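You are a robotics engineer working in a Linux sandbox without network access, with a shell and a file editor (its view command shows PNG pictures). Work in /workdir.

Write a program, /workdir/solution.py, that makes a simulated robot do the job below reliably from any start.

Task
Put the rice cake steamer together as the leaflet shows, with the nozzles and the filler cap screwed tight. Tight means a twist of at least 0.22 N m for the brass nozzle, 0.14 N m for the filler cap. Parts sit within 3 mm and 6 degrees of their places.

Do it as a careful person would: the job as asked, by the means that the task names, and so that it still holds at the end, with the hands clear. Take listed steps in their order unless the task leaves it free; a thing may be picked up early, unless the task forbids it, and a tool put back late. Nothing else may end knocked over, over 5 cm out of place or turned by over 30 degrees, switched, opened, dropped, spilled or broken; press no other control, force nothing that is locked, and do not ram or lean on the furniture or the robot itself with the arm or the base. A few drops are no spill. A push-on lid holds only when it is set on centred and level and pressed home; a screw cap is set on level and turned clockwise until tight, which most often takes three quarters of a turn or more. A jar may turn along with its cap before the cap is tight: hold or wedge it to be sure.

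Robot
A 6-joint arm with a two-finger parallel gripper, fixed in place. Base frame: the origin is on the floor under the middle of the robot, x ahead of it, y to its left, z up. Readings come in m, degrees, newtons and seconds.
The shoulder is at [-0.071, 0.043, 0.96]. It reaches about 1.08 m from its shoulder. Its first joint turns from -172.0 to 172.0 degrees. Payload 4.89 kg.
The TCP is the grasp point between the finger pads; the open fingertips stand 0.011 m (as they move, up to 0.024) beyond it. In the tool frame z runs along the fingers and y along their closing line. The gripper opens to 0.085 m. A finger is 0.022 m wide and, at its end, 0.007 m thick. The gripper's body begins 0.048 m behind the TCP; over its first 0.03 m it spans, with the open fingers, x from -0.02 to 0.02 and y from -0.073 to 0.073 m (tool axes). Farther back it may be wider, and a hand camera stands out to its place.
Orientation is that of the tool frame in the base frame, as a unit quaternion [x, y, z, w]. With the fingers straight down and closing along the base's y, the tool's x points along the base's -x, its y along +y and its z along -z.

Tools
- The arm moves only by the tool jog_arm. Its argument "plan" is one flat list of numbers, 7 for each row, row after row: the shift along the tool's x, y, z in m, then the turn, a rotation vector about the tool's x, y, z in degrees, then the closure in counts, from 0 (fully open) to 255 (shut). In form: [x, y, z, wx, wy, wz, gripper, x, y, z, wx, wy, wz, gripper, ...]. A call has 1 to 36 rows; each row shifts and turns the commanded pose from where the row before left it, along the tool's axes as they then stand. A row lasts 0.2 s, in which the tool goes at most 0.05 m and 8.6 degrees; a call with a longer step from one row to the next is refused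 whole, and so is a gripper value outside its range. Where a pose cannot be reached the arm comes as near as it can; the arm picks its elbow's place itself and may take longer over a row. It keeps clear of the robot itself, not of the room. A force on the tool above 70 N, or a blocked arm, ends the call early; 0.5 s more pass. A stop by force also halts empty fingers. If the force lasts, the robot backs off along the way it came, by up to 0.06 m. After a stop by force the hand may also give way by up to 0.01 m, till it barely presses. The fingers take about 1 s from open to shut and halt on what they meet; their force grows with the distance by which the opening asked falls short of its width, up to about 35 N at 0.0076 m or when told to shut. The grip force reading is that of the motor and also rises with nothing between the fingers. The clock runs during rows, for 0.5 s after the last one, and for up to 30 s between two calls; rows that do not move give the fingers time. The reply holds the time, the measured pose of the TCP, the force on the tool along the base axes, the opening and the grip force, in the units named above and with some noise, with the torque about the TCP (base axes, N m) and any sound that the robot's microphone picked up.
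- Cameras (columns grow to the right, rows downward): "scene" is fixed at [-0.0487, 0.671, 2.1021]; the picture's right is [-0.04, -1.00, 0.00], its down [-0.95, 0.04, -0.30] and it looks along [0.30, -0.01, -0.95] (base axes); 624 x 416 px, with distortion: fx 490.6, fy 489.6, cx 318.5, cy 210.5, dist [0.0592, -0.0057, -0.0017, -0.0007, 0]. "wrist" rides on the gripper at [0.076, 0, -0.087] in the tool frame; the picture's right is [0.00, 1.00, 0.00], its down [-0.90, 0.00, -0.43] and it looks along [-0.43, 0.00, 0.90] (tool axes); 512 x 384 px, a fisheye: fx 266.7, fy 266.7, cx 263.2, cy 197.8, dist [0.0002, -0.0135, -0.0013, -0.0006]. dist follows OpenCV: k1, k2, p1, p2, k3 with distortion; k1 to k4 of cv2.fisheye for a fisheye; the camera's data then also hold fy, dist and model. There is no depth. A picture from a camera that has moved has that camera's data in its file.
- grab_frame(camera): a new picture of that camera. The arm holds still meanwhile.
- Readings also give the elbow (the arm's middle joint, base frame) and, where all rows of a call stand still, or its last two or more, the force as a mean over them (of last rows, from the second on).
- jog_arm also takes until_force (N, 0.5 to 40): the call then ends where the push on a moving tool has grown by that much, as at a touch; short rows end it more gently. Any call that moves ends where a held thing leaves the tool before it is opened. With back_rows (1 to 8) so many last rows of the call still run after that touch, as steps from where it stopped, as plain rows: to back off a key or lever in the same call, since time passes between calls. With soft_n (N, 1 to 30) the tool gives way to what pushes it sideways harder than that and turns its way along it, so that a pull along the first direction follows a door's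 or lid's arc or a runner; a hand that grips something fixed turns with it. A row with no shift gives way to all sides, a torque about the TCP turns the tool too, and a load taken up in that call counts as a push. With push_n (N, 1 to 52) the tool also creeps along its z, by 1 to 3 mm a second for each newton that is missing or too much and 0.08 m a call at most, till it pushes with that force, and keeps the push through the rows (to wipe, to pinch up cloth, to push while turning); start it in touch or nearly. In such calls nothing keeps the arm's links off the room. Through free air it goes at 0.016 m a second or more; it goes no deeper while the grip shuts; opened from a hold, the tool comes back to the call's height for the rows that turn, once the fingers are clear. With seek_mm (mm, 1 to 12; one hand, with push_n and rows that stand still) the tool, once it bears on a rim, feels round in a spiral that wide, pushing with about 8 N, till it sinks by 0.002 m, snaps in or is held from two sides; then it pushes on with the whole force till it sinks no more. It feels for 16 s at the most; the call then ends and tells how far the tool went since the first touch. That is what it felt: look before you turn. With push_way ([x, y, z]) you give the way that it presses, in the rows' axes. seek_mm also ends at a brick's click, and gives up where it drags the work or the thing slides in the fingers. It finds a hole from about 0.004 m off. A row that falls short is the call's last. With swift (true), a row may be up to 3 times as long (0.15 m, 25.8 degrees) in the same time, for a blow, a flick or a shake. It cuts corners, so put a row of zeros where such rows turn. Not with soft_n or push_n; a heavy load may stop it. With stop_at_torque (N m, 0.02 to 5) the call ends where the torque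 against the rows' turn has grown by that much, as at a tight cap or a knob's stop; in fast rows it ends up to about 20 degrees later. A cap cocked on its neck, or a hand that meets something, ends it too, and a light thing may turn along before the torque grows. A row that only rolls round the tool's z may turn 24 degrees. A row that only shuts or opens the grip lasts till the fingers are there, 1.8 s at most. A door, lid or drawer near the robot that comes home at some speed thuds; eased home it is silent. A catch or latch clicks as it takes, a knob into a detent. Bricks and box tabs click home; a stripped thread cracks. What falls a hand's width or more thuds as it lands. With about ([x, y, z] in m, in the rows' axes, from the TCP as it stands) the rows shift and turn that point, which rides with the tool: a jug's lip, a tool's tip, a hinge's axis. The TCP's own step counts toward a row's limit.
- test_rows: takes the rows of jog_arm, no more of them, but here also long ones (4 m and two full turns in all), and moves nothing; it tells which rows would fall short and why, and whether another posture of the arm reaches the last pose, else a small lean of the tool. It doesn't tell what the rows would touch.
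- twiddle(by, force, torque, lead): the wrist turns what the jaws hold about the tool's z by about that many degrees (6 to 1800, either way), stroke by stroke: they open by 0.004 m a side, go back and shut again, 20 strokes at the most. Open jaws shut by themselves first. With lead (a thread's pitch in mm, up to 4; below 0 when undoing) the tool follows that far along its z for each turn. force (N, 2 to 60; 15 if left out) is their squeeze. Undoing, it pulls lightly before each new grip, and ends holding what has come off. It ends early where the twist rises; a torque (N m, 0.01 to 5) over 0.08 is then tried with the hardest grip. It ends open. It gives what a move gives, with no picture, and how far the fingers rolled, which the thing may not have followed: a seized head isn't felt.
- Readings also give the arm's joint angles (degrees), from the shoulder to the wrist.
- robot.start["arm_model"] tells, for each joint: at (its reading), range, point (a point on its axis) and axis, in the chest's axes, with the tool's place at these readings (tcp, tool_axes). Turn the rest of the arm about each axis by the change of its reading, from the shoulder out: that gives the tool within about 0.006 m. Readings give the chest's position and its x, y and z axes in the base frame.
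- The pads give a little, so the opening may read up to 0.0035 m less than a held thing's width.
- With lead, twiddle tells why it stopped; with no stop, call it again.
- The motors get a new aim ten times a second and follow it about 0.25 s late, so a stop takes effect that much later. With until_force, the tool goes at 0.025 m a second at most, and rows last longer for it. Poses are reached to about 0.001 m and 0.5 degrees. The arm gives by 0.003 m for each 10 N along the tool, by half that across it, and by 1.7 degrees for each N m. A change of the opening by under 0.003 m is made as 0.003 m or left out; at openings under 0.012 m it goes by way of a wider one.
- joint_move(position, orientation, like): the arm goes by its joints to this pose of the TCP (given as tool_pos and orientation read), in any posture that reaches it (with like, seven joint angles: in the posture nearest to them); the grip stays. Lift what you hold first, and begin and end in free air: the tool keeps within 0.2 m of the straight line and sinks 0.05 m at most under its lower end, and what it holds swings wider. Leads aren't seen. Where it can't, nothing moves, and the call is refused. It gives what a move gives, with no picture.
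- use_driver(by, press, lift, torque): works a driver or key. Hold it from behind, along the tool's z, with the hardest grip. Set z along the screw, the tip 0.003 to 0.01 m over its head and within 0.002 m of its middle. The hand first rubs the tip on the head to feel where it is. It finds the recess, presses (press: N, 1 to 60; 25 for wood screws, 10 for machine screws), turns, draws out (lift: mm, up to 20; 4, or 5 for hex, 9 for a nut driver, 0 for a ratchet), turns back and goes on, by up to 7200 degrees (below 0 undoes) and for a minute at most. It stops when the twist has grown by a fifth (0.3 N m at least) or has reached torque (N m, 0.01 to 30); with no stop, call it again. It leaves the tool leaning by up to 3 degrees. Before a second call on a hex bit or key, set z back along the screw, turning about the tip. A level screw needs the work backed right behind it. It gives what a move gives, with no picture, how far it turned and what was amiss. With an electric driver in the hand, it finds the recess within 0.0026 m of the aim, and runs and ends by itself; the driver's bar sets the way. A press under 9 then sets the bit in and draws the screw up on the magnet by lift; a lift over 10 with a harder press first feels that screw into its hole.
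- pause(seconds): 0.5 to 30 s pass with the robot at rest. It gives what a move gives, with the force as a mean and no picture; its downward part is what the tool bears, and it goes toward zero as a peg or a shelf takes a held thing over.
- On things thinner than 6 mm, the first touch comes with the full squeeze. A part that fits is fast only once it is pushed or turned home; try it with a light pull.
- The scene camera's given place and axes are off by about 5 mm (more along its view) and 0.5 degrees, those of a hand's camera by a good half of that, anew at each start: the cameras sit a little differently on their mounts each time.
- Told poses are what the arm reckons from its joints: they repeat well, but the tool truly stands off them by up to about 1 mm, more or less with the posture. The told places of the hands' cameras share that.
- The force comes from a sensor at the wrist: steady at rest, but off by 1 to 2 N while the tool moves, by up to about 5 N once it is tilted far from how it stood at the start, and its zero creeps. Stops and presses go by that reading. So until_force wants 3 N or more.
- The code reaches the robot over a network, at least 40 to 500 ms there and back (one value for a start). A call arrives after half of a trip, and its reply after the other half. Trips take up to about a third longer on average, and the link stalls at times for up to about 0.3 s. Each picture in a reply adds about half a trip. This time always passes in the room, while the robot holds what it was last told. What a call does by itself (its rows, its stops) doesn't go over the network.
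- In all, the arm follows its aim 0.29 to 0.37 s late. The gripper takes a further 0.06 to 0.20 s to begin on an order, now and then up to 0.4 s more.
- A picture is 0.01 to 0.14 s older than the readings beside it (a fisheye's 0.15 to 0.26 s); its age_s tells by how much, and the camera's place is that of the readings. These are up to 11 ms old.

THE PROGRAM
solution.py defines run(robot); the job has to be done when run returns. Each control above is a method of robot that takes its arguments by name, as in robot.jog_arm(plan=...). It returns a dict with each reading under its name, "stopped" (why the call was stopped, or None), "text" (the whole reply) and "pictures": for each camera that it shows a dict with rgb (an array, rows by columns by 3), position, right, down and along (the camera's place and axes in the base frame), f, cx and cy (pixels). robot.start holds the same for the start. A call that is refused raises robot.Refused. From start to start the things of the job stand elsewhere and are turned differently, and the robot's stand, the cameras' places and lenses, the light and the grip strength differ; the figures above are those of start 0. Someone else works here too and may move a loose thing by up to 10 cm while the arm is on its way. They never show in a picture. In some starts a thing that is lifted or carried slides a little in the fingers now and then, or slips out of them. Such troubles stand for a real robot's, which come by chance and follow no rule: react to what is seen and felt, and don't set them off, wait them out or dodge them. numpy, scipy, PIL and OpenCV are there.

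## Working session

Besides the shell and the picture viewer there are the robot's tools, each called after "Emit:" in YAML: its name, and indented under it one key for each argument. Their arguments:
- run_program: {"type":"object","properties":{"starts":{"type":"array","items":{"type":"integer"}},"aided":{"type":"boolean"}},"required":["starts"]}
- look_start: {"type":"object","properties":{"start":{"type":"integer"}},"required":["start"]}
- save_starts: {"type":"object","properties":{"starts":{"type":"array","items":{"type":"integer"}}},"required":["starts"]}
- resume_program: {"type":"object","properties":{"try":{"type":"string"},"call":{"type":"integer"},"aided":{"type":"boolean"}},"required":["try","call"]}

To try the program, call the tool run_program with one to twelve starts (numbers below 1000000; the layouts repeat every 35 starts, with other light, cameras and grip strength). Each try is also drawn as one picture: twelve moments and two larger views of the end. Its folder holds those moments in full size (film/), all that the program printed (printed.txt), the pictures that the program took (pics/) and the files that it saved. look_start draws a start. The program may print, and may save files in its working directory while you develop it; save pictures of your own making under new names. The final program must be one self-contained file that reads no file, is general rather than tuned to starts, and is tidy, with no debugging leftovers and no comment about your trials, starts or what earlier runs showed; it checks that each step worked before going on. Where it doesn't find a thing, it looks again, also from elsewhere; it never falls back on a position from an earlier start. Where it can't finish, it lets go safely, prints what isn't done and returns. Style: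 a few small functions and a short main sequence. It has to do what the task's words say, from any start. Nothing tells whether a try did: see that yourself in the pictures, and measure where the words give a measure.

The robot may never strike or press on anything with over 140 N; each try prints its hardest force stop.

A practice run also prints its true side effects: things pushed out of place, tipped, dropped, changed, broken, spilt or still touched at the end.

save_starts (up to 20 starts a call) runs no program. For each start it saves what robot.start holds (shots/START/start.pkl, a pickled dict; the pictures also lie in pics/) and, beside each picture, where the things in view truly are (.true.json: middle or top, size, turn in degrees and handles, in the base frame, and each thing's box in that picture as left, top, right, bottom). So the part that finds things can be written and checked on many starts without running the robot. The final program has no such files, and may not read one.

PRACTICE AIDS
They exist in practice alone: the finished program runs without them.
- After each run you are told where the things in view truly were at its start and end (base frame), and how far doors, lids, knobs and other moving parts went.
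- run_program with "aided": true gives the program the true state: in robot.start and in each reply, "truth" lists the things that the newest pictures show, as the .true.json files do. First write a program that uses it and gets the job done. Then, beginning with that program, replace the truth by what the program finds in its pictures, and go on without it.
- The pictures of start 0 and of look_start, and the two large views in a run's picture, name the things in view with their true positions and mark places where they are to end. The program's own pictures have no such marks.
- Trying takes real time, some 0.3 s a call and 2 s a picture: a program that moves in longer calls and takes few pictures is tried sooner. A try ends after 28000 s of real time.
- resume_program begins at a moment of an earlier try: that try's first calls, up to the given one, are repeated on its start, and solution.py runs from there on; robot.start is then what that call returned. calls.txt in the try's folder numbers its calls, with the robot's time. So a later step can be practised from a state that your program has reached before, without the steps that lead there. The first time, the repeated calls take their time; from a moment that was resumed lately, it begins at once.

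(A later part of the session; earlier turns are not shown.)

View /tmp/slips.png

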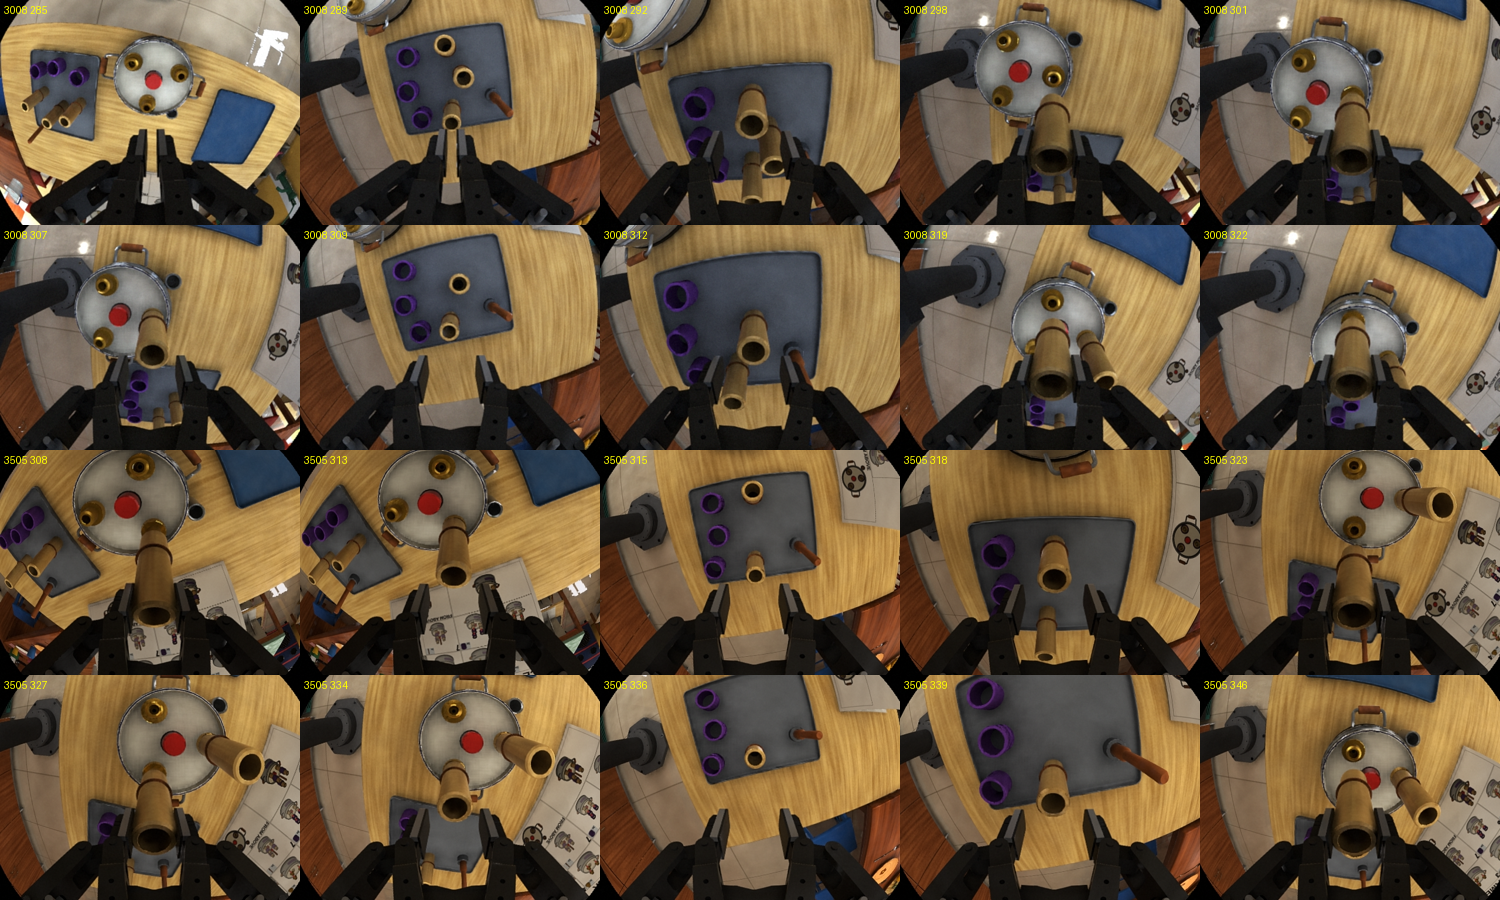

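```bash
cd /workdir && python3 - <<'EOF'
from PIL import Image, ImageDraw
rows=[('3008',['273','277','285','289']),('3505',['279','282','292','296'])]
W,H=380,285
im=Image.new('RGB',(W*4,H*2))
k=0
for s,ns in rows:
    for n in ns:
        p=Image.open(f'runs/036_start{s}/pics/{n}_wrist.png').convert('RGB').resize((W,H))
        ImageDraw.Draw(p).text((4,4),f'{s} {n}',fill=(255,255,0))
        im.paste(p,((k%4)*W,(k//4)*H)); k+=1
im.save('/tmp/slips2.png')
EOF
python3 -m py_compile solution.py && grep -n "open(\|pickle\|truth\|import " solution.py
```

```text
2:from contextlib import suppress
3:from dataclasses import dataclass, replace
5:import cv2
6:import numpy as np
7:from scipy.optimize import least_squares
8:from scipy.spatial import ConvexHull
9:from scipy.spatial.transform import Rotation
```

View /tmp/slips2.png

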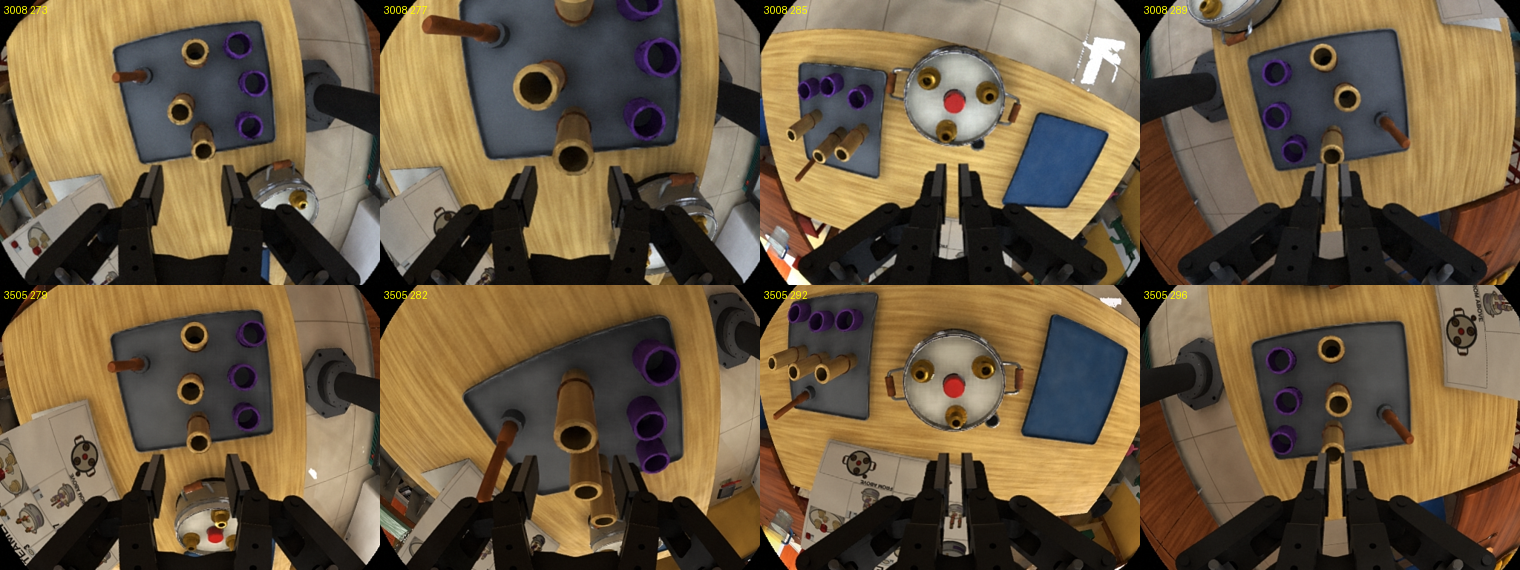

